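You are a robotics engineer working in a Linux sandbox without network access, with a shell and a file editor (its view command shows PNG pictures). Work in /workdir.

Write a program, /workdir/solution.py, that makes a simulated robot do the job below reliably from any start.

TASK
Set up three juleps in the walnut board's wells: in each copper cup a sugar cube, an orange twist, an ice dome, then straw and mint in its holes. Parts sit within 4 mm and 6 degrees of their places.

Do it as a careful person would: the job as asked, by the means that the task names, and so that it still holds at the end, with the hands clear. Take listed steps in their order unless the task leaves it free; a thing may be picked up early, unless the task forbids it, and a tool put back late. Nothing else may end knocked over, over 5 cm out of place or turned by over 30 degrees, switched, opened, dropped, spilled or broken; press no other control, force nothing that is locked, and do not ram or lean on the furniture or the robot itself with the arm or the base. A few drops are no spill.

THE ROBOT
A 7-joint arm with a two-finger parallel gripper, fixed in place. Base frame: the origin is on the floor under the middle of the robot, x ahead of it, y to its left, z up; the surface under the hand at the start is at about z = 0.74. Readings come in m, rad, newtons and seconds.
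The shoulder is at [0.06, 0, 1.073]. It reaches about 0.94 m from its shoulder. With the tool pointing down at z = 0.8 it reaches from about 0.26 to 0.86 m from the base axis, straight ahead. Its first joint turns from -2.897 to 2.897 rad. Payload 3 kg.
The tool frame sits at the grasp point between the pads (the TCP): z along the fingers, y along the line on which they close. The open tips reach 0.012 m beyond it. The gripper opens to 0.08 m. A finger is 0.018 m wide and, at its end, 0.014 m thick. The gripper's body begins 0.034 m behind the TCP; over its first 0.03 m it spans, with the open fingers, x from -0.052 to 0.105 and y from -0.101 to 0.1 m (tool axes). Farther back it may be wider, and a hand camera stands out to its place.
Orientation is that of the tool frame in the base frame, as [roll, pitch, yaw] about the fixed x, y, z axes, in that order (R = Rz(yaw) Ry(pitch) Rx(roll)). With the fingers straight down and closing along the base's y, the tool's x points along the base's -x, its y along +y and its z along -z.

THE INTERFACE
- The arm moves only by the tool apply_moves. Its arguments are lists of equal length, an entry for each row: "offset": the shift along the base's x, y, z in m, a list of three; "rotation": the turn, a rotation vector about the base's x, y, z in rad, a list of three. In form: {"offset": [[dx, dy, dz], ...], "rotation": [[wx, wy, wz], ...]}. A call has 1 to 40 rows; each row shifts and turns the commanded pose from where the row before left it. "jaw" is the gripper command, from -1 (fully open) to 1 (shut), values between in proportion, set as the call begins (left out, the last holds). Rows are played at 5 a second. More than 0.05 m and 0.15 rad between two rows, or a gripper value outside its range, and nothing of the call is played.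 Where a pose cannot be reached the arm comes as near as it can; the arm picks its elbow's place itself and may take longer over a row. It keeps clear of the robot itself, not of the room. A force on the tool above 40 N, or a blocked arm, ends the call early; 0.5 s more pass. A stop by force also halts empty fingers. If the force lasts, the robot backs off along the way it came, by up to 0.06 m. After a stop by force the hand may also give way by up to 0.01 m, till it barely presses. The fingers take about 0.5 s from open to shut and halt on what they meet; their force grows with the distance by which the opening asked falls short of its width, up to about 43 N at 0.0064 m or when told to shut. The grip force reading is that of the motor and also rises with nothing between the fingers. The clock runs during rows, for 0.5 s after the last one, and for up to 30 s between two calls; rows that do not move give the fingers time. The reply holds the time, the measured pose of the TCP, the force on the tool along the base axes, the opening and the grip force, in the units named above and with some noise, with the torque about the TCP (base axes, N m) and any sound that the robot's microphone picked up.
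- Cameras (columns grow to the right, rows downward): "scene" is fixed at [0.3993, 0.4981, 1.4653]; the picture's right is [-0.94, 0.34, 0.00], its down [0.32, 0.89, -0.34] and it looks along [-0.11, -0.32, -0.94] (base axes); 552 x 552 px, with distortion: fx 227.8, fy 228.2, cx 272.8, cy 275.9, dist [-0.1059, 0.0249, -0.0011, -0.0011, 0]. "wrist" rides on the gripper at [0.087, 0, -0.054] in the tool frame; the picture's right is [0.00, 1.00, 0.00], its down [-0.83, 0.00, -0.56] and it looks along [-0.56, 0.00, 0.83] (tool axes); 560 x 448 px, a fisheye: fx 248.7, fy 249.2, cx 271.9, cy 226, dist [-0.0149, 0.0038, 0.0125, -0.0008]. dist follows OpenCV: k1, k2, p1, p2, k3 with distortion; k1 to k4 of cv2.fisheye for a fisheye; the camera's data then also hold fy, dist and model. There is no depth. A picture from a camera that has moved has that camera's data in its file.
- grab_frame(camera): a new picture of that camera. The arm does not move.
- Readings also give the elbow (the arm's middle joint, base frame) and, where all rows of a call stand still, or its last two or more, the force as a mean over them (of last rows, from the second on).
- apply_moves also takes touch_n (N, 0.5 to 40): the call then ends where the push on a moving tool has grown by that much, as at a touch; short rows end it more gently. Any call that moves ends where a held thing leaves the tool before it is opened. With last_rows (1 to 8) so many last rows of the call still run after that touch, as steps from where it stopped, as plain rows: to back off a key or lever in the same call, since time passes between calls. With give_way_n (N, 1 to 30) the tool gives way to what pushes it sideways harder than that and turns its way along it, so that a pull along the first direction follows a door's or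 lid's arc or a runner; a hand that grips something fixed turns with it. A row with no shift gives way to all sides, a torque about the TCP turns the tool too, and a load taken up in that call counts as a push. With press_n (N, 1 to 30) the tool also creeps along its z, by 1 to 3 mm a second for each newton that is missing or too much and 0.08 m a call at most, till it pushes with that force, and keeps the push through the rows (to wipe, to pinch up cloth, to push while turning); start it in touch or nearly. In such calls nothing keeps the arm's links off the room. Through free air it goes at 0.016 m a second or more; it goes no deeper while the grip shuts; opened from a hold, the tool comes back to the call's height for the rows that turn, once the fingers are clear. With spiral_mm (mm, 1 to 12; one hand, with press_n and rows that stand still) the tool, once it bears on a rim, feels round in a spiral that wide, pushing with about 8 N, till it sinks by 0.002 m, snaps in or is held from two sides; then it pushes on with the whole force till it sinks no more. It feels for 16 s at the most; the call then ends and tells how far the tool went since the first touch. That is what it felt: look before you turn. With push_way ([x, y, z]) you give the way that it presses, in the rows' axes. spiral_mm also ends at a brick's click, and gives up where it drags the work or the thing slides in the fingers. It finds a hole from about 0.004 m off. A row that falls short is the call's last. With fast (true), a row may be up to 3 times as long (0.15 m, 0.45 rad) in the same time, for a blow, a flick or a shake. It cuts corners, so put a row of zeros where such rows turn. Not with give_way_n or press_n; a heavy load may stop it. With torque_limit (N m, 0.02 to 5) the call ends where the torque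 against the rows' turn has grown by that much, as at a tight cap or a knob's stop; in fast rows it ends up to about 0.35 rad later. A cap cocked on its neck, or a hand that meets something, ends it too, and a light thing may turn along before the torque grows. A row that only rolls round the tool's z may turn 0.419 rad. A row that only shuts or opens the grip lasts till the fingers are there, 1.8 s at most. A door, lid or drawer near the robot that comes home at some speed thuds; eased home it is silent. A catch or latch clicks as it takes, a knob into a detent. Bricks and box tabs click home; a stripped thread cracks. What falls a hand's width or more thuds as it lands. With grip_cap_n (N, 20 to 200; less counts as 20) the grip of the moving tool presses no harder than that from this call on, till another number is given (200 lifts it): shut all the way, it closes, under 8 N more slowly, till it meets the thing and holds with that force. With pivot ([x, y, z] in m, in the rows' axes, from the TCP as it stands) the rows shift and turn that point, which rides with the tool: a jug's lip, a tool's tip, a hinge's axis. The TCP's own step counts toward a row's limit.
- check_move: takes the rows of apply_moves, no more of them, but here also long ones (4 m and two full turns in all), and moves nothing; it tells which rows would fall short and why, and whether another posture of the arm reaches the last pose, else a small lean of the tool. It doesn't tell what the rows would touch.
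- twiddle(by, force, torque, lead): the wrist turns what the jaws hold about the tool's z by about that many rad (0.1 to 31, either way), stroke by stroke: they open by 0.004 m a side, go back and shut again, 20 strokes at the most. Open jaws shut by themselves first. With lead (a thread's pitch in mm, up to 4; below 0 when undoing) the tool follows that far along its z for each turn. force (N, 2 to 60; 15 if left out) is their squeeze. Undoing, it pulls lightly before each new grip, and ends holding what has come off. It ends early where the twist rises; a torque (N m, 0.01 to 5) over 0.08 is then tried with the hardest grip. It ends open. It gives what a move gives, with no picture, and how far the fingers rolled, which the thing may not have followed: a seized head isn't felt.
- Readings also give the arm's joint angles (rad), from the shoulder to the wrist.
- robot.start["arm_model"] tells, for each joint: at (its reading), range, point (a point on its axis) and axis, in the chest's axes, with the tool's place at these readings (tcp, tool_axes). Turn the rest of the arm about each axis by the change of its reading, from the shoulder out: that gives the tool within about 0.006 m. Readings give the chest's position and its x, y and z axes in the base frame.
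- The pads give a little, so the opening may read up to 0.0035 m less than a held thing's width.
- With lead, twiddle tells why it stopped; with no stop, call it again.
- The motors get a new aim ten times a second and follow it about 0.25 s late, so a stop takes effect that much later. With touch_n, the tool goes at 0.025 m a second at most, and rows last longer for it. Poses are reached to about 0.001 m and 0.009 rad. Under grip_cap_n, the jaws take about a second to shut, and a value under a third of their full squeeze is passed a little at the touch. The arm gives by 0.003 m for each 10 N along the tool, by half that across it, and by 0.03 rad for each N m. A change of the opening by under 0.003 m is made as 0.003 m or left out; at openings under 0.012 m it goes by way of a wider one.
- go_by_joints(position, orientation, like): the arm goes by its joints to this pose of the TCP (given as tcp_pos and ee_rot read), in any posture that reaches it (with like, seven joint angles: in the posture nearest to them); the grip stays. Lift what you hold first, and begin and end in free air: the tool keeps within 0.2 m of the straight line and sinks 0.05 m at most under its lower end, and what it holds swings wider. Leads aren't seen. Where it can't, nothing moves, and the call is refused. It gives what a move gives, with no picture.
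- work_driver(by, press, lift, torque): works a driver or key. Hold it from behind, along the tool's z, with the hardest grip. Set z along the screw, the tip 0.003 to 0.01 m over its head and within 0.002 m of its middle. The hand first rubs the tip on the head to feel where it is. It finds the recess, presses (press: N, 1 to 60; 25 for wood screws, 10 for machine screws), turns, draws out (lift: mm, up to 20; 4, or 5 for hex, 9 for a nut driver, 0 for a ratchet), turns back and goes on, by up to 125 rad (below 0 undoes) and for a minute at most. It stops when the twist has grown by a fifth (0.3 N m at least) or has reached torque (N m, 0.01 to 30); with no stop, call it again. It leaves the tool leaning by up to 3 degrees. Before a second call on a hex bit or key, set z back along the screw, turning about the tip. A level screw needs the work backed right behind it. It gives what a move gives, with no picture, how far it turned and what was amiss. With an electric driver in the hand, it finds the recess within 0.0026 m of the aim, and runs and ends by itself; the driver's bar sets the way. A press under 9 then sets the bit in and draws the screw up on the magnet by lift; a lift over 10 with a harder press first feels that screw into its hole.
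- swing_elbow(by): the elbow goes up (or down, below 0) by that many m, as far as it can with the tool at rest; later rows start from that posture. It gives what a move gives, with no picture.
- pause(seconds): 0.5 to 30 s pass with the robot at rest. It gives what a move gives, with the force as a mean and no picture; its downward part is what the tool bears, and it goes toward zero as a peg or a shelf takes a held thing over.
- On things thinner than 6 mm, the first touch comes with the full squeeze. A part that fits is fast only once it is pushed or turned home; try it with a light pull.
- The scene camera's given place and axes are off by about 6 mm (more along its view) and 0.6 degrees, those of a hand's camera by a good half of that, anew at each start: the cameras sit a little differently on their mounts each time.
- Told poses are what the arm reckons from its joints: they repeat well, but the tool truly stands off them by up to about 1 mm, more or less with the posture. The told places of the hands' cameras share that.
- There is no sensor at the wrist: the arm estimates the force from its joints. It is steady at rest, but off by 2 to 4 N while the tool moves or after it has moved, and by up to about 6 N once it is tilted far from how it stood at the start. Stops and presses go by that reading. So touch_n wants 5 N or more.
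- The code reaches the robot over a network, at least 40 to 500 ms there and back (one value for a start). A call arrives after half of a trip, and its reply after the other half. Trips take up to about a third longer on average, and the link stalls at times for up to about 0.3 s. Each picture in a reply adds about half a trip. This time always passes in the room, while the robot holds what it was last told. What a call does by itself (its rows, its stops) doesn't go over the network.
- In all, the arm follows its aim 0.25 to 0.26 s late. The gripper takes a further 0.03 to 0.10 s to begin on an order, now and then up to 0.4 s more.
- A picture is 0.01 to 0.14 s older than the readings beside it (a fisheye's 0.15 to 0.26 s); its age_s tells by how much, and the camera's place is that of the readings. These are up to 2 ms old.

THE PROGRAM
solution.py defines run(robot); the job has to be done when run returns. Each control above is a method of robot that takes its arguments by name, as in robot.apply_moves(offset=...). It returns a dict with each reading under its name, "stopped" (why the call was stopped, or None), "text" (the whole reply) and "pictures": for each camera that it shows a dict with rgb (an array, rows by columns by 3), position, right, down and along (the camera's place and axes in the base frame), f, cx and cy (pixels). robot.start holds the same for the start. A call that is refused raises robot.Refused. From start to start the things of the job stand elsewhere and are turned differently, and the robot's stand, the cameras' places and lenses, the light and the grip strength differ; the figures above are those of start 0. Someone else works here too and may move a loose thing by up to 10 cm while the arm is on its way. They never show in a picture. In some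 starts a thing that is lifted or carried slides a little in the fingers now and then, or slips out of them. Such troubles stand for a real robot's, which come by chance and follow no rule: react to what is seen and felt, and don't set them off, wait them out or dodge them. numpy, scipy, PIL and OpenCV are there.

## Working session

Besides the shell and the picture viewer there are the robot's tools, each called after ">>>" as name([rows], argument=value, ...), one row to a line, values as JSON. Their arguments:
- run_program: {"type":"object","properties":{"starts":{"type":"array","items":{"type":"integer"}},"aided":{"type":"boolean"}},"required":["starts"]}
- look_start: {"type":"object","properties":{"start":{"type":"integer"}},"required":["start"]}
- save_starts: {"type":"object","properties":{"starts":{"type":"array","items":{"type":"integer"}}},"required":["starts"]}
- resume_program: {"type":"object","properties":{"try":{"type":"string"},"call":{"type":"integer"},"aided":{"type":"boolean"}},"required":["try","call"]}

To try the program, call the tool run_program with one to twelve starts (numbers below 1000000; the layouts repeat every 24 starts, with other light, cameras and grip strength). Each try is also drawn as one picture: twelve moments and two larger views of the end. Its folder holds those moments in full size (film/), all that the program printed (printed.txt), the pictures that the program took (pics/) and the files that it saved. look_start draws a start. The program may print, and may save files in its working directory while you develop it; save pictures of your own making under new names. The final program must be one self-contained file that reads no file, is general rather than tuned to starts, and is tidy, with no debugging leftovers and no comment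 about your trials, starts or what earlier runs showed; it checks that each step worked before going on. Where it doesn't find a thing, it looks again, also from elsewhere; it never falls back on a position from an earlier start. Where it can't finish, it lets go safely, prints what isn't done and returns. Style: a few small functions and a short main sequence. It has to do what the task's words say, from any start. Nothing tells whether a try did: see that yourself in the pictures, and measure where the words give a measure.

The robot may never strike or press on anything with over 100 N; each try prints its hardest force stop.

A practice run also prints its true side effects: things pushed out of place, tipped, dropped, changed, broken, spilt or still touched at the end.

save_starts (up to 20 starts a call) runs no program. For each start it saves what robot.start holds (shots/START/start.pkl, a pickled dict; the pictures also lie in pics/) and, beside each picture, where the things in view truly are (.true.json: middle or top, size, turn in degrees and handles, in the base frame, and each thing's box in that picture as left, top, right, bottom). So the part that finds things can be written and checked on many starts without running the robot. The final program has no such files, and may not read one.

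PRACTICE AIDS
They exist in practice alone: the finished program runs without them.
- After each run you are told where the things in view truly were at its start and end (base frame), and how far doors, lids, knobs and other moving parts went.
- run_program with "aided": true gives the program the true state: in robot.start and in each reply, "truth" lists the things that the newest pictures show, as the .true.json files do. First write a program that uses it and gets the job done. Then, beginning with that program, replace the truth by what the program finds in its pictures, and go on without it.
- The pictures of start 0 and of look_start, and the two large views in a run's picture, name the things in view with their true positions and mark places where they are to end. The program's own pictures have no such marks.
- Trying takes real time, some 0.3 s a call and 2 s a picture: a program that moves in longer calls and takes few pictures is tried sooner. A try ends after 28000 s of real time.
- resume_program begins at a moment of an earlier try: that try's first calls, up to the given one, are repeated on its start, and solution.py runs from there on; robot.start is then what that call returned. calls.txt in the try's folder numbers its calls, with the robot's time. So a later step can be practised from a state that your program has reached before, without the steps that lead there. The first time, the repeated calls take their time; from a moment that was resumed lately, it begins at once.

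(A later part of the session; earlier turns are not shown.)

```bash
cd /workdir && cat src/k_job.py
```

```text
# ------------------------------------------------------------------ taking a part

def look_closely(counter, part, yaw):
    """Measures a loose part from near by; raises Trouble if it isn't where it was."""
    hand, kind = counter.hand, part.kind
    hand.open(max(kind.opening, 0.05))
    pictures = hand.look_round(part.middle + 0.04 * UP * (kind in (CUP, DOME, STRAW)), yaw, 0.2 if kind is MINT else 0.16)
    if kind in (STRAW, MINT) and part.way[2] > 0.9:
        seen = sure([fit_planted(kind, pictures, part.pose(HOLE_DEPTH * UP) - HOLE_DEPTH * UP)], 0.6)
    else:
        seen = find(kind, pictures, part.middle, 0.02)
    seen = [other for other in seen if np.linalg.norm(other.middle - part.middle) < 0.006 and other.way @ part.way > 0.99]
    if not seen:
        counter.look_about([kind], part.middle)
        raise Trouble(f"a {kind.name} isn't where it was")
    spin = turn_vector(seen[0].pose.R.T @ part.pose.R)[2]
    part.pose = seen[0].pose.spun(spin - wrap(spin, 2 * np.pi / max(kind.turns, 2)) * (kind.turns != ROUND))


def approach(hand, part, grasp):
    hand.open(part.kind.opening)
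    hand.travel((part.pose @ grasp).backed(0.04))
    hand.raise_elbow()


def take(counter, part, grasp):
    """Goes the last way to a part, grips it and lifts it."""
    hand, goal = counter.hand, part.pose @ grasp
    try:
        if not hand.feel(goal):
            if np.linalg.norm(hand.pose.p - goal.p) > (0.007 if part.kind is MINT else 0.003):
                raise Trouble(f"the fingers met something beside a {part.kind.name}")
            hand.go(hand.aim.backed(0.001))
        hand.grip(part, grasp)
    except Trouble:
        counter.planner.shunned.append(goal)
        hand.open(part.kind.opening)
        hand.move(goal.backed(0.04), stride=0.015)
        raise
    counter.refresh()
    hand.go(hand.aim.shifted(0.008 * UP), hand.aim.shifted((0.03 if part.kind in (CUP, DOME) else 0.05) * UP), stride=0.015)


def fetch(counter, part, grasp):
    """Looks at a loose part and takes it, if it still lies there when the hand arrives."""
    hand = counter.hand
    for _ in range(2):
        look_closely(counter, part, hand.joints.split(part.pose @ grasp)[1])
        approach(hand, part, grasp)
        if still_shows(hand.snap(), part):
            break
    take(counter, part, grasp)
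    hand.snap()


def showings(hand, pose):
    """Tool poses, turned like this one, that show the foot of the load against bare marble; the nearest first."""
    low, shape = pose.R @ hand.held(0.015 * UP), hand.shape()
    sight = low - pose.R @ LENS
    for spot in sorted(hand.relief.open_spots()[:14], key=lambda spot: apart(spot, pose.p)):
        nears = (Pose(spot + sight * height / sight[2] - low, pose.R) for height in (0.05, 0.08, 0.12))
        yield from islice((near for near in nears
                           if hand.headroom(near, shape) <= 0 and hand.joints.solve(near) is not None), 1)


def measure_load(hand, pose):
    """Finds out how a cup, straw or stalk hangs from the fingers while the tool is turned like this pose."""
    kind = hand.load.kind
    for near in islice(chain([pose] * (kind is MINT), showings(hand, pose)), 4):
        hand.travel(near)
        picture = hand.snap()
        guess = picture.tool @ hand.held
        seen = fit_held_cup(picture, guess) if kind is CUP else fit_held(picture, kind, guess)
        if seen.quality > 0.65:
            hand.held = picture.tool.inverse() @ seen.pose
            return
    raise Trouble(f"a {kind.name} doesn't hang as it should")


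def set_down(counter, pose):
    """Lowers the load to a pose on the counter and leaves it there."""
    hand = counter.hand
    goal = clear_of_counter(pose @ hand.held.inverse(), hand.load.kind)
    hand.travel(goal.shifted(0.04 * UP))
    hand.feel(goal)
    hand.release()
    counter.refresh()


def put_back(counter):
    """Takes the load back to where it came from."""
    hand, part = counter.hand, counter.hand.load
    if part.kind in (STRAW, MINT) and part.way[2] > 0.9:
        thread_in(hand, part.pose)
        hand.release()
    else:
        set_down(counter, part.pose)


def laying_place(counter, stalk, grasp):
    """A pose on the bare counter in which a stalk that is held so can be left, and then be taken from beyond its leaves."""
    planner, best = counter.planner.among(counter.things(stalk)), (np.inf, None)
    for spot, yaw in product(planner.relief.open_spots()[:16], ALL_ROUND[::2]):
        if best[0] > 0.5:
            laid = Part(MINT, spot + 0.003 * UP - 0.07 * heading(yaw), yaw, unit(heading(yaw) + 0.12 * UP)).pose
            rolled = min((laid.spun(angle) for angle in ALL_ROUND), key=lambda pose: (pose @ grasp).R[2, 2])
            cost = 3 * planner.relief.fine(laid(skin(MINT, 0.004)) + 0.005 * UP)
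            for pose in (laid @ grasp_on(MINT, 0.75, 0.0), clear_of_counter(rolled @ grasp, MINT)):
                cost += planner.best([(pose, 0.0)], MINT.opening)[0] if cost < best[0] else 0.0
            best = min(best, (cost, rolled), key=lambda option: option[0])
    if best[0] == np.inf:
        raise Missing("there is no room to lay a mint stalk out")
    return best[1]


def lay_out(counter, stalk, grasp):
    """Lays a stalk that is in the way, or hard to get at, on the bare counter."""
    hand, place = counter.hand, laying_place(counter, stalk, grasp)
    fetch(counter, stalk, grasp)
    set_down(counter, place)
    counter.note(MINT, hand.look_round(stalk.middle, hand.joints.split(hand.aim)[1], 0.22), stalk.middle, 0.06)
    counter.refresh()


def make_room(counter, kind, seat, host, cost):
    """Lays out a stalk if that makes it easier to bring a part of this kind; tells whether it did."""
    parts = [part for part in counter.loose if part.kind is kind]
    stalks = [stalk for stalk in counter.loose if stalk.kind is MINT
              and (kind is MINT or any(counter.plan(part, seat, host, stalk)[0] < cost - 1.5 for part in parts
                                       if apart(part.middle, stalk.middle) < 0.2))]
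    options = [(*counter.choose(crown_grasps(stalk), stalk), stalk) for stalk in stalks]
    risk, grasp, stalk = min(options, key=lambda option: option[0], default=(np.inf, None, None))
    if risk < cost - 1:
        lay_out(counter, stalk, grasp)
    return risk < cost - 1


def uncover(counter):
    """Takes away the stalks that lie across the dish, and looks for what they have hidden."""
    for stalk in [part for part in counter.loose if part.kind is MINT and part.way[2] < 0.9]:
        stem = stalk.pose(np.outer(np.linspace(0, STICK, 60), UP))
        under = stem[counter.hand.relief.dish_rim[counter.hand.relief.cells(stem)] > 0]
        grasp = counter.choose(crown_grasps(stalk), stalk)[1] if len(under) else None
        if grasp:
            lay_out(counter, stalk, grasp)
            counter.look_about((CUBE, TWIST), under.mean(0))


# ------------------------------------------------------------------ putting a part in its place

def over(hand, seat, height):
    """The tool's pose that holds its load this high over where it is let go."""
    return release_pose(hand.load.kind, seat, hand.held.inverse()).shifted(height * UP)


def feel_in(hand, seat, depth):
    """Lowers the load into an opening this deep; tells whether it went in, and else lifts it off the rim again."""
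    hand.settle(seat)
    hand.feel(hand.aim.shifted(UP * (over(hand, seat, 0.0).p[2] - hand.aim.p[2])))
    hand.snap()
    if hand.pose.p[2] - over(hand, seat, 0.0).p[2] < 0.005:
        return True
    sunk = seat.p[2] + depth - (hand.pose @ hand.held).p[2]
    hand.held = hand.held.shifted(np.clip(sunk - 0.001, -0.003, 0.003) * hand.held.R[:, 2])
    hand.go(hand.aim.shifted(UP * (0.01 + max(sunk, 0.0))))
    return False


def set_cup(hand, seat):
    """Centres a cup over its well by sight and lowers it, trying a little to all sides if it catches."""
    seen = None
    for aside in 0.001 * np.vstack([np.zeros((3, 3)), 0.8 * circle(5), -1.5 * circle(7)]):
        if not seen or seen.quality < 0.6:
            measure_load(hand, over(hand, seat, 0.0))
            hand.travel(over(hand, seat, WELL_DEPTH + 0.018))
        hand.go(over(hand, seat, WELL_DEPTH + 0.008))
        picture = hand.snap()
        seen, well = fit_cup_and_well(picture, picture.tool @ hand.held, seat)
        if seen.quality > 0.6:
            hand.held, seat = picture.tool.inverse() @ seen.pose, well
        hand.go(over(hand, seat.shifted(aside), WELL_DEPTH + 0.003))
        if feel_in(hand, seat.shifted(aside), WELL_DEPTH):
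            return
    raise Trouble("a cup catches on the edge of its well")


def set_dome(hand, seat):
    depth = CUP_HEIGHT - DOME.seat[2]
    hand.travel(over(hand, seat, depth + 0.01))
    for aside in 0.002 * np.vstack([np.zeros(3), circle(4)]):
        hand.snap()
        hand.go(over(hand, seat.shifted(aside), depth - 0.002))
        if feel_in(hand, seat.shifted(aside), depth):
            return
    raise Trouble("an ice dome catches on its cup's rim")


def drop_in(hand, seat):
    """Holds a cube or twist just over its cup; a cube so level that it won't tumble as it lands."""
    hand.travel(over(hand, seat, 0.02))
    hand.snap()
    hand.go(over(hand, seat, 0.009))
    if hand.load.kind is CUBE:
        hand.level(over(hand, seat, 0.0).R)
    hand.feel(hand.aim.shifted(over(hand, seat, 0.0).p - hand.pose.p))
    hand.snap()


def thread_in(hand, seat):
    """Feeds a straw or stalk into its hole, having measured how it hangs from the fingers."""
    for aside in 0.0012 * np.vstack([np.zeros((2, 3)), circle(6)]):
        measure_load(hand, over(hand, seat, 0.09))
        height = seat.p[2] + HOLE_DEPTH + 0.006 - (over(hand, seat, 0.0) @ hand.held).p[2]
        hand.travel(over(hand, seat, height + 0.012))
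        hand.go(over(hand, seat.shifted(aside), height))
        hand.snap()
        if feel_in(hand, seat.shifted(aside), HOLE_DEPTH):
            return
    raise Trouble(f"a {hand.load.kind.name} doesn't find its hole")


def stand_up(counter, stalk, seat, place):
    """Takes a stalk from above and leans it, from the middle of its hole's floor, on the wall nearest to its place."""
    hand, crown = counter.hand, stalk.pose(CROWN * UP)
    options = [(Pose(crown - aside * seat.R[:, 0], seat.R @ turn(lean) @ facing(side + yaw)).backed(0.004),
                abs(yaw) + 100 * aside + 4 * np.linalg.norm(lean))
               for side, yaw, aside, lean in product((0.0, np.pi), (0.0, 0.25, -0.25, 0.5, -0.5), (0.0, 0.003, 0.006),
                                                     np.vstack([np.zeros(3), 0.15 * circle(4), 0.3 * circle(4)]))]
    grasp = counter.choose(options, stalk)[1]
    if not grasp:
        raise Missing("there is no room to stand a mint stalk up")
    approach(hand, stalk, grasp)
    take(counter, stalk, grasp)
    stalk.pose = seat.spun(stalk.yaw - bearing(seat.R[:, 0]))
    thread_in(hand, stalk.pose)
    wall = max(circle(4)[1:] @ seat.R.T, key=lambda way: way @ (place.p - seat.p - 0.0005 * seat.R[:, 0]))
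    leaning = Pose(seat.p - 0.0004 * wall, turn(swing(UP, 0.003 * wall + HOLE_DEPTH * UP)) @ stalk.pose.R)
    hand.feel((stalk.pose @ hand.held.inverse()).shifted(0.003 * UP))
    hand.go((leaning @ hand.held.inverse()).shifted(0.003 * UP), stride=0.004)
    hand.settle(leaning)
    hand.go(hand.aim.shifted(UP * (seat.p[2] - 0.0003 - (hand.pose @ hand.held).p[2])))
    hand.snap()
    hand.release()


def deliver(counter, part, seat):
    hand, kind = counter.hand, part.kind
    {CUP: set_cup, CUBE: drop_in, TWIST: drop_in, DOME: set_dome}.get(kind, thread_in)(hand, seat)
    hand.release()
    part.pose = seat


def bring(counter, kind, well):
    """Takes the handiest loose part of a kind to its seat at a well."""
    seat, host = counter.seat(kind, well), counter.host(kind, well)
    if kind in (CUBE, TWIST):
        uncover(counter)
    if not any(part.kind is kind for part in counter.loose):
        counter.search([kind], counter.sweep(-0.03))
    plans = [(*counter.plan(part, seat, host), part) for part in counter.loose if part.kind is kind]
    if not plans:
        raise Missing(f"no {kind.name} can be found")
    cost, grasp, spin, part = min(plans, key=lambda option: option[0])
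    if cost > 3.5 and make_room(counter, kind, seat, host, cost):
        return
    if cost == np.inf:
        raise Missing(f"a {kind.name} is out of reach")
    fetch(counter, part, grasp)
    deliver(counter, part, seat.spun(spin))
    counter.loose.remove(part)
    counter.placed[well][kind] = part
    counter.refresh()


def reseat(counter, part, seat):
    """Lifts a cup, dome or straw that sits badly, and puts it in again."""
    cost, grasp, spin = counter.plan(part, seat)
    if cost == np.inf:
        raise Missing(f"a {part.kind.name} sits badly and is out of reach")
    approach(counter.hand, part, grasp)
    take(counter, part, grasp)
    deliver(counter, part, seat.spun(spin))


# ------------------------------------------------------------------ checking and setting right

def inspect(counter, kind, well):
    """The part as it stands at its seat, or None."""
    hand, seat = counter.hand, counter.seat(kind, well)
    hand.open(max(hand.width, 0.06))
    if kind in (STRAW, MINT):
        yaws = counter.board.yaw + np.array([0.25, 0.75, 1.25, 1.75]) * np.pi
        yaws = sorted(yaws, key=lambda yaw: wrap(yaw - hand.joints.azimuth(seat.p) - 0.8))
        stick = fit_planted(kind, [hand.look(seat.p + 0.195 * UP - 0.1 * heading(yaw), yaw, 0.3) for yaw in yaws], seat.p)
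        return stick if stick.quality > 0.6 else None
    if kind in (CUBE, TWIST):
        cup = counter.host(kind, well)
        seen = fit_in_cup(kind, hand.look_round(cup.pose(0.015 * UP), counter.board.yaw + np.pi / 2, 0.14, 0.06), cup, seat)
        return seen if seen.quality > (0.7 if kind is CUBE else 0.0) else None
    pictures = hand.look_round(seat(kind.outline[-1][0] * UP), hand.joints.split(hand.aim)[1], 0.14)
    return next(iter(find(kind, pictures, seat.p, 0.025, floor=seat.p[2])), None)


def error(part, seat):
    """How far a part is from its seat, as a share of the 4 mm and 6 degrees that are allowed."""
    turned = 0.0 if part.kind.turns == ROUND else wrap(part.yaw - bearing(seat.R[:, 0]), 2 * np.pi / part.kind.turns)
    return max(np.linalg.norm(part.foot - seat.p) / 0.004, apart(part.middle, seat.p) / 0.004,
               np.hypot(turned, np.arccos(min(part.way[2], 1.0))) / np.radians(6))


def check(counter, kind, well):
    """Looks at a part that has been put in; tells whether it is in its place, and else tries to set it right."""
    part, seat, place = counter.placed[well][kind], counter.seat(kind, well), counter.place(kind, well)
    seen = inspect(counter, kind, well)
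    if not seen:
        del counter.placed[well][kind]
        counter.look_about([kind], seat.p)
        raise Trouble(f"a {kind.name} didn't arrive in its place")
    if kind is TWIST:
        return True
    part.pose = seen.face(counter.board.yaw).pose if kind.turns != ROUND else seen.pose
    counter.refresh()
    if kind is CUBE or max(error(part, seat), error(part, place)) < {MINT: 0.93, STRAW: 0.9}.get(kind, 0.7):
        return True
    if kind is MINT:
        stand_up(counter, part, seat, place)
    else:
        reseat(counter, part, seat)
    return False


def recover(counter, kind, well):
    """Frees the hand after a trouble, and finds out where its load has got to."""
    hand, part = counter.hand, counter.hand.load
    if part and hand.holds(part.kind):
        with suppress(Trouble):
            return put_back(counter)
    if hand.load:
        spot, hand.load = hand.pose.p, None
        hand.open(parting(part.kind))
        hand.move(hand.aim.backed(0.04))
        if part in counter.loose and apart(spot, counter.seat(kind, well).p) < 0.03:
            counter.loose.remove(part)
            counter.placed[well][kind] = part
        elif part in counter.loose:
            counter.loose.remove(part)
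            counter.look_about([kind], spot)


def fit(counter, kind, well):
    """Brings a part of a kind to its place at a well; tells whether it is there."""
    troubled = False
    for _ in range(14):
        try:
            if troubled:
                troubled = False
                recover(counter, kind, well)
            if kind not in counter.placed[well]:
                bring(counter, kind, well)
            elif check(counter, kind, well):
                return True
        except Trouble as trouble:
            print(trouble)
            troubled = True
            if isinstance(trouble, Missing):
                break
    return False


def run(robot):
    hand = Hand(robot)
    counter = survey(hand)
    for kind, well in product(KINDS[1:], (2, 1, 0)):
        if not (counter.host(kind, well) and fit(counter, kind, well)):
            print(f"not done: the {kind.name} of julep {well + 1}")
    hand.travel(Pose(at_height(counter.board.foot, 1.1), facing(counter.far)))
    hand.snap()
```

```bash
cd /workdir && cat src/c_pic.py src/e_find.py
```

```text
# ------------------------------------------------------------------ pictures

def told_axes(data):
    """A camera's right, down and along, as rows."""
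    return Rotation.from_matrix([data["right"], data["down"], data["along"]]).as_matrix()


class Picture:
    """A picture of the hand camera, with the mapping between its pixels and the room."""

    def __init__(self, data, tool, width, mount, white):
        self.rgb, white = np.asarray(data["rgb"], np.uint8), np.float32(white)
        tones = np.log(cv2.GaussianBlur(np.float32(self.rgb), (0, 0), 0.6) / white + 0.04)
        self.layers = np.float16([(self.rgb / white).mean(2), tones.mean(2),
                                  tones[..., 0] - tones[..., 1], tones[..., 2] - tones[..., 1]])
        self.tool, self.width = tool, width
        self.told_place, self.told_axes = np.array(data["position"], float), told_axes(data)
        self.K = np.array([[data["f"], 0, data["cx"]], [0, data["fy"], data["cy"]], [0, 0, 1.0]])
        self.dist = np.array(data["dist"], float)
        self.remount(mount)
        self.free = self.free_pixels()

    gray = property(lambda self: np.float32(self.layers[0]))
    light = property(lambda self: np.float32(self.layers[1]))
    red = property(lambda self: np.float32(self.layers[2]))
    blue = property(lambda self: np.float32(self.layers[3]))

    def remount(self, mount):
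        """Applies the camera's measured offset from its told place: a turn and a shift in its own axes."""
        self.axes = turn(mount[:3]) @ self.told_axes
        self.place = self.told_place + mount[3:] @ self.told_axes

    def pixels(self, points):
        v = (np.asarray(points, np.float32) - np.float32(self.place)) @ np.float32(self.axes.T)
        r = np.hypot(v[..., 0], v[..., 1]) + 1e-9
        a = np.arctan2(r, v[..., 2])
        a2, k = a * a, np.float32(self.dist)
        scale = a * (1 + a2 * (k[0] + a2 * (k[1] + a2 * (k[2] + a2 * k[3])))) / r
        scale = np.where(a < 1.4, scale, 10 / r)
        return v[..., :2] * scale[..., None] * np.float32(self.K.diagonal()[:2]) + np.float32(self.K[:2, 2])

    def own_rays(self, pixels):
        flat = cv2.fisheye.undistortPoints(np.array(pixels, float).reshape(-1, 1, 2), self.K, self.dist)
        return unit(np.c_[flat.reshape(-1, 2), np.ones(len(flat))]).reshape(np.shape(pixels)[:-1] + (3,))

    def rays(self, pixels):
        return self.own_rays(pixels) @ self.axes

    def on_level(self, pixels, z):
        rays = self.rays(pixels)
        return self.place + rays * (z - self.place[2]) / np.minimum(rays[..., 2:], -1e-3)

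    def cover(self, mask, points):
        """Clears the pixels behind a convex body."""
        outline = cv2.convexHull(np.round(self.pixels(np.asarray(points))).astype(np.int32))
        cv2.fillConvexPoly(mask, outline, 0)

    def free_pixels(self):
        """The pixels that show the room: inside the lens circle and not hidden by the hand."""
        rows, columns = np.indices(self.rgb.shape[:2])
        radius = np.hypot(columns - self.K[0, 2], rows - self.K[1, 2])
        mask = (radius < 1.08 * self.K[0, 0]).astype(np.uint8)
        edge = self.pixels(self.tool([[0.021, y, -0.030] for y in np.linspace(-0.14, 0.14, 29)]))
        mask[rows > np.interp(columns, edge[:, 0], edge[:, 1])] = 0
        for side in (-1, 1):
            for part in ([(0.014, -0.002, 0.016), (-0.012, -0.002, 0.018)],
                         [(-0.004, -0.002, 0.016), (-0.024, 0.002, 0.028), (-0.036, 0.002, 0.028)]):
                self.cover(mask, self.tool([[x, side * (self.width / 2 + y), z] for z, *ys in part
                                                 for y in ys for x in (-0.012, 0.012)]))
        mask[[0, -1]] = mask[:, [0, -1]] = 0
        return mask

    def view_of(self, points):
        """Where the points show, and how much this picture counts there."""
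        pixels, offset = self.pixels(points), np.float32(self.place) - np.asarray(points, np.float32)
        square = (offset ** 2).sum(-1)
        return pixels, self.at(self.free, pixels) * np.maximum(offset[..., 2], 0.0) ** 2 / square ** 2

    @staticmethod
    def at(image, pixels):
        flat = pixels.reshape(-1, 2).astype(np.float32)
        padded = np.resize(flat, (-(-len(flat) // 256), 256, 2))
        values = cv2.remap(image, padded, None, cv2.INTER_LINEAR)
        return values.reshape((-1,) + image.shape[2:])[:len(flat)].reshape(pixels.shape[:-1] + image.shape[2:])


class Grid:
    """Square cells over a patch of the counter."""

    def __init__(self, middle, reach, cell):
        self.cell = cell
        self.size = 2 * int(round(reach / cell)) + 1
        self.corner = np.array(middle[:2]) - cell * (self.size // 2)

    def points(self, z):
        rows, columns = np.indices((self.size, self.size))
        return np.float32(self.place(np.stack([columns, rows], -1), z))

    def place(self, cells, z):
        flat = self.corner + np.asarray(cells) * self.cell
        return np.concatenate([flat, np.broadcast_to(z, flat.shape[:-1])[..., None]], -1)

    def cells(self, points):
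        return (np.asarray(points)[..., :2] - self.corner) / self.cell

    def round(self, middle, radius):
        """Tells which cells lie near a place."""
        return np.float32(np.linalg.norm(self.points(0.0)[..., :2] - middle[:2], axis=-1) < radius)

    def mean(self, image, inside, reach, yaw=0.0):
        """The mean of an image round each cell, over the offsets x, y (turned by yaw) where inside(x, y) holds."""
        count = int(reach / self.cell) + 1
        y, x = np.mgrid[-count:count + 1, -count:count + 1] * self.cell
        mask = inside(np.cos(yaw) * x + np.sin(yaw) * y, np.cos(yaw) * y - np.sin(yaw) * x).astype(np.float32)
        return cv2.filter2D(image, -1, mask / mask.sum())

    def ring(self, image, inner, outer):
        return self.mean(image, lambda x, y: (np.hypot(x, y) >= inner) & (np.hypot(x, y) <= outer), outer)

    def box(self, image, yaw, length, width):
        return self.mean(image, lambda x, y: (abs(x) <= length) & (abs(y) <= width), np.hypot(length, width), yaw)

    def best(self, score, yaws, z):
        """The top value, place and yaw of a score that depends on a yaw."""
        (_, top, _, cell), yaw = max(((cv2.minMaxLoc(score(yaw)), yaw) for yaw in yaws), key=lambda found: found[0][1])
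        return top, self.place(cell, z), yaw

    def peaks(self, score, least, spacing, z, most=12):
        """The places of a score's local maxima, the highest first."""
        top = ndimage.maximum_filter(score, int(2 * spacing / self.cell) + 1)
        cells = np.argwhere((score >= top) & (score > least))
        places = []
        for cell in cells[np.argsort(-score[tuple(cells.T)])][:20 * most]:
            if all(apart(self.place(cell[::-1], z), other) > spacing for other in places):
                places.append(self.place(cell[::-1], z))
        return places[:most]


def blend(pictures, layers, points):
    """The mean over the pictures of what their layers show at the points."""
    total = weights = 0.0
    for picture, layer in zip(pictures, layers):
        pixels, weight = picture.view_of(points)
        weight = weight[..., None] if layer.ndim == 3 else weight
        total, weights = total + picture.at(layer, pixels) * weight, weights + weight
    return np.float32(total / (weights + 1e-3))


# ------------------------------------------------------------------ finding things by their edges

def steepest(profiles, span):
    """Where each profile rises most steeply, and by how much per metre."""
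    slope = ndimage.gaussian_filter1d(profiles, 1.5, order=1, mode="nearest") / (span[1] - span[0])
    rows, best = np.arange(len(slope)), np.clip(slope.argmax(1), 1, len(span) - 2)
    before, top, after = slope[rows, best - 1], slope[rows, best], slope[rows, best + 1]
    shift = np.clip(0.5 * (before - after) / np.minimum(before - 2 * top + after, -1e-9), -1, 1)
    return span[best] + shift * (span[1] - span[0]), top


def fit_outline(pictures, outline, guess, slack, reaches=(0.005, 0.0025), shows=None, shade=lambda p: p.gray):
    """Fits an outline's figures to dark-to-bright edges; tells the share of the outline that was met.

    outline(figures) gives level edges as points, each with the direction to its brighter side.
    """
    figures = guess = np.array(guess, float)
    slack = np.array(slack)
    for reach in reaches:
        points, normals = outline(figures)
        span, marks = np.linspace(-reach, reach, 21), []
        for picture in pictures:
            pixels, weight = picture.view_of(points[:, None] + span[:, None] * normals[:, None])
            offset, rise = steepest(picture.at(shade(picture), pixels), span)
            weight = weight.min(1) * (shows(picture, points, normals) if shows else 1.0)
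            marks += [np.c_[np.arange(len(points)), np.tile(picture.place, (len(points), 1)),
                            points + offset[:, None] * normals, weight, rise][weight > 0]]
        marks = np.vstack(marks)
        if len(marks) < 12:
            return guess, 0.0
        index, lens, spot, clear = marks[:, 0].astype(int), marks[:, 1:4], marks[:, 4:7], ramp(marks[:, 8], 4, 20)
        weight = marks[:, 7] / marks[:, 7].max()

        def gaps(figures):
            points, normals = (part[index] for part in outline(figures))
            met = lens + (spot - lens) * ((points[:, 2] - lens[:, 2]) / (spot[:, 2] - lens[:, 2]))[:, None]
            return ((met - points) * normals).sum(1) / 0.0005

        def misfit(figures):
            gap = gaps(figures)
            return np.r_[np.sqrt(weight * clear) * gap / (1 + gap ** 2) ** 0.35, (figures - guess) / slack]

        figures = least_squares(misfit, figures, x_scale=slack, max_nfev=30).x
    return figures, np.average(clear * (np.abs(gaps(figures)) < 2), weights=weight)


def rectangle(half_length, half_width, step):
    """Points round a rectangle, short of its corners, with their outward directions."""
    points, normals = [], []
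    for side in (-1, 1):
        for t in np.linspace(-0.75, 0.75, max(int(1.5 * half_length / step), 5)):
            points.append([t * half_length, side * half_width, 0.0])
            normals.append([0.0, side, 0.0])
        for t in np.linspace(-0.75, 0.75, max(int(1.5 * half_width / step), 5)):
            points.append([side * half_length, t * half_width, 0.0])
            normals.append([side, 0.0, 0.0])
    return np.array(points), np.array(normals)


def far_side(picture, points, normals):
    """Tells which edges of a top face stand free against what lies behind them."""
    return ((points - picture.place) * normals).sum(1) > 0.0


def fit_board(pictures, middle, yaw):
    points, normals = rectangle(*BOARD_SIZE[:2], 0.004)
    sides, ways = len(points), circle(36)
    points = np.vstack([points] + [ways * WELL_RADIUS + [k * WELL_PITCH, 0, 0] for k in (-1, 0, 1)])
    normals = np.vstack([normals, ways, ways, ways])
    well = np.arange(len(points)) >= sides

    def outline(f):
        grown = points + normals * np.where(well, f[4], f[3])[:, None]
        return grown @ turn(f[2] * UP).T + [f[0], f[1], COUNTER + BOARD_SIZE[2]], normals @ turn(f[2] * UP).T

    f, share = fit_outline(pictures, outline, [*middle[:2], yaw, 0, 0], [0.01, 0.01, 0.1, 1e-4, 1e-4],
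                           (0.008, 0.004, 0.0025), lambda *edge: far_side(*edge) | well)
    return Part(BOARD, at_height(f, COUNTER), f[2], quality=share)


def find_boards(pictures, middle, reach):
    grid, (length, width, height) = Grid(middle, reach + BOARD_SIZE[0], 0.003), BOARD_SIZE
    walnut = blend(pictures, (ramp(p.red, 0.07, 0.15) * ramp(p.light, -0.15, -0.35) * ramp(p.blue, -0.42, -0.28)
                              for p in pictures), grid.points(COUNTER + height))
    score, middle, yaw = grid.best(
        lambda yaw: 3 * grid.box(walnut, yaw, length, width) - 2 * grid.box(walnut, yaw, length + 0.01, width + 0.01),
        np.radians(np.arange(0, 180, 2)), COUNTER)
    return sure([fit_board(pictures, middle, yaw)] if score > 0.6 else [], 0.35)


def sure(parts, least):
    """The parts that were seen well enough, the best first, each once."""
    kept = []
    for part in sorted(parts, key=lambda part: -part.quality):
        if part.quality >= least and all(np.linalg.norm(part.middle - other.middle) > 0.008 for other in kept):
            kept.append(part)
    return kept


def fit_cup(pictures, rim):
    ways = circle(48)
    f, share = fit_outline(pictures, lambda f: (f[:3] + ways * f[3], ways), [*rim, CUP_MOUTH],
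                           [0.01, 0.01, 0.002, 0.0003])
    return Part(CUP, f[:3] - CUP_HEIGHT * UP, quality=share)


def find_cups(pictures, middle, reach, floor=COUNTER):
    grid = Grid(middle, reach + 0.035, 0.002)
    inside = blend(pictures, (ramp(p.light, -0.7, -1.4) * ramp(p.red - p.blue, 0.0, 0.2) for p in pictures),
                   grid.points(floor + CUP_HEIGHT))
    score = grid.ring(inside, 0.019, 0.026) - grid.ring(inside, 0.030, 0.035)
    return sure([fit_cup(pictures, rim) for rim in grid.peaks(score, 0.3, 0.03, floor + CUP_HEIGHT)], 0.5)


def fit_near_arc(picture, middle, radius, reach, shade):
    """The middle of a level circle whose side towards the camera shows, and the share of that side that was met."""
    ways = circle(72)
    ways = ways[ways @ unit(at_height(picture.place - middle, 0.0)) > 0.35]
    f, share = fit_outline([picture], lambda f: (at_height(f, middle[2]) + ways * f[2], ways), [*middle[:2], radius],
                           [0.01, 0.01, 0.0001], (reach, 0.004, 0.0025), shade=shade)
    return at_height(f, middle[2]), share


def fit_held_cup(picture, pose):
    """The cup that hangs from the fingers about at this pose, measured by the edge of its foot against marble."""
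    foot, share = fit_near_arc(picture, pose.p, CUP_FOOT, 0.014, lambda p: 0.5 * ramp(p.red - p.blue, 0.45, 0.05))
    return hung(CUP, pose, foot, pose(CUP.grip * UP), share)


def fit_cup_and_well(picture, pose, seat):
    """The cup that hangs just over a well, and the seat in that well, by the dark gap that shows between them."""
    foot, share = fit_near_arc(picture, pose.p, CUP_FOOT, 0.005, lambda p: np.float32(p.rgb @ [-2, 0, 1]) / 250)
    mouth, clear = fit_near_arc(picture, seat(WELL_DEPTH * UP), WELL_RADIUS, 0.005, lambda p: 0.5 * p.light)
    return hung(CUP, pose, foot, pose(CUP.grip * UP), min(share, clear)), Pose(mouth - WELL_DEPTH * UP, seat.R)


def hung(kind, pose, foot, upper, quality):
    """A part turned from a pose, no more than it takes to have its axis run from foot through upper."""
    part = Part(kind, foot, quality=quality)
    part.pose = Pose(foot, turn(swing(pose.R[:, 2], upper - foot)) @ pose.R)
    return part


def fit_dome(pictures, middle, yaw):
    ways, side = np.tile(circle(20), (2, 1)), np.repeat([-1.0, 1.0], 20)
    slope = np.outer(0.45 * side * ways[:, 0], UP)

    def outline(f):
        points = np.outer(side * HOLE_OFFSET, [1, 0, 0]) + (ways - slope) * f[4]
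        return points @ turn(f[3] * UP).T + f[:3], ways @ turn(f[3] * UP).T

    f, share = fit_outline(pictures, outline, [*middle, yaw, HOLE_RADIUS], [0.005, 0.005, 0.002, 0.3, 0.0003],
                           (0.003, 0.002))
    return Part(DOME, f[:3] - HOLE_HEIGHT * UP, f[3], quality=share)


def find_domes(pictures, middle, reach, floor=COUNTER + FLOOR):
    grid, z = Grid(middle, reach + 0.022, 0.0012), floor + HOLE_HEIGHT
    gray, cool = cv2.split(blend(pictures, (np.dstack([p.gray, p.blue - p.red]) for p in pictures), grid.points(z)))
    around = grid.ring(gray, 0.006, 0.009)
    score = (1 - grid.ring(gray, 0.0, 0.0035) / (around + 0.05)) * ramp(around, 0.35, 0.6)
    holes = grid.peaks(score * ramp(grid.ring(cool, 0.006, 0.009), 0.02, 0.1), 0.15, 0.006, z)
    return sure([fit_dome(pictures, (a + b) / 2, bearing(b - a)) for i, a in enumerate(holes) for b in holes[:i]
                 if abs(apart(a, b) - 2 * HOLE_OFFSET) < 0.004], 0.7)


def fit_cube(pictures, top, reach=0.005, shade=lambda p: p.gray):
    grid, half = Grid(top, reach + 0.015, 0.0005), CUBE_SIDE / 2
    gray, near = blend(pictures, map(shade, pictures), grid.points(top[2])), grid.round(top, reach)
    _, top, yaw = grid.best(lambda yaw: grid.box(gray, yaw, half, half) - grid.box(gray, yaw, 0.01, 0.01) + near,
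                            np.radians(np.arange(0, 90, 5)), top[2])
    points, normals = rectangle(half, half, 0.001)

    def outline(f):
        return (points + normals * f[4]) @ turn(f[3] * UP).T + f[:3], -normals @ turn(f[3] * UP).T

    f, share = fit_outline(pictures, outline, [*top, yaw, 0.0], [0.003, 0.003, 0.0005, 0.2, 0.0003], (0.002, 0.0015),
                           lambda picture, points, normals: np.where(far_side(picture, points, -normals), 1.0, 0.3),
                           shade)
    return Part(CUBE, f[:3] - CUBE_SIDE * UP, f[3], quality=share)


def find_cubes(pictures, middle, reach, floor=COUNTER + FLOOR):
    grid = Grid(middle, reach + 0.017, 0.0012)
    white = blend(pictures, (np.minimum(p.gray, 1.1) * ramp(p.red - p.blue, 0.3, 0.15) for p in pictures),
                  grid.points(floor + CUBE_SIDE))
    score = grid.ring(white, 0.0, 0.006) - grid.ring(white, 0.012, 0.017)
    return sure([fit_cube(pictures, top) for top in grid.peaks(score, 0.25, 0.008, floor + CUBE_SIDE)], 0.72)


def peel(picture):
    return ramp(picture.red, 0.15, 0.4) * ramp(picture.blue, -0.15, -0.5)


def fit_twist(pictures, top, shade=lambda p: peel(p) * np.minimum(p.gray / 0.5, 1.2), cup=None):
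    """A twist by the two turns of its peel. They look the same from either end."""
    grid = Grid(top, 0.022, 0.0005)
    orange = blend(pictures, map(shade, pictures), grid.points(top[2])) * (grid.round(cup.foot, 0.022) if cup else 1)
    near = grid.round(top, 0.006)

    def bands(x, y):
        return (abs(y) < 0.0075) & (abs(abs(x + 0.21 * y) - 0.005) < 0.0042)

    def beside(x, y):
        return (abs(y) < 0.011) & (abs(x + 0.21 * y) < 0.013) & ~bands(x, y)

    score, top, yaw = grid.best(
        lambda yaw: grid.mean(orange, bands, 0.015, yaw) - grid.mean(orange, beside, 0.019, yaw) + near,
        np.radians(np.arange(0, 180, 2)), top[2])
    return Part(TWIST, top - TWIST_TOP * UP, yaw, quality=score - 1)


def find_twists(pictures, middle, reach, floor=COUNTER + FLOOR):
    grid = Grid(middle, reach + 0.018, 0.0012)
    orange = blend(pictures, map(peel, pictures), grid.points(floor + TWIST_TOP))
    score = grid.ring(orange, 0.0, 0.007) - 1.5 * grid.ring(orange, 0.014, 0.018)
    return sure([fit_twist(pictures, top) for top in grid.peaks(score, 0.5, 0.008, floor + TWIST_TOP)], 0.45)


def fit_in_cup(kind, pictures, cup, seat):
    """The cube or twist on a cup's floor, where shade and copper dull its colours."""
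    if kind is CUBE:
        return fit_cube(pictures, cup.pose((FLOOR + CUBE_SIDE) * UP), 0.017, lambda p: 0.5 * ramp(p.red, 0.4, 0.0))
    return fit_twist(pictures, seat(TWIST_TOP * UP), lambda p: ramp(-p.blue - 0.3 * p.red, 0.1, 0.3), cup)
```

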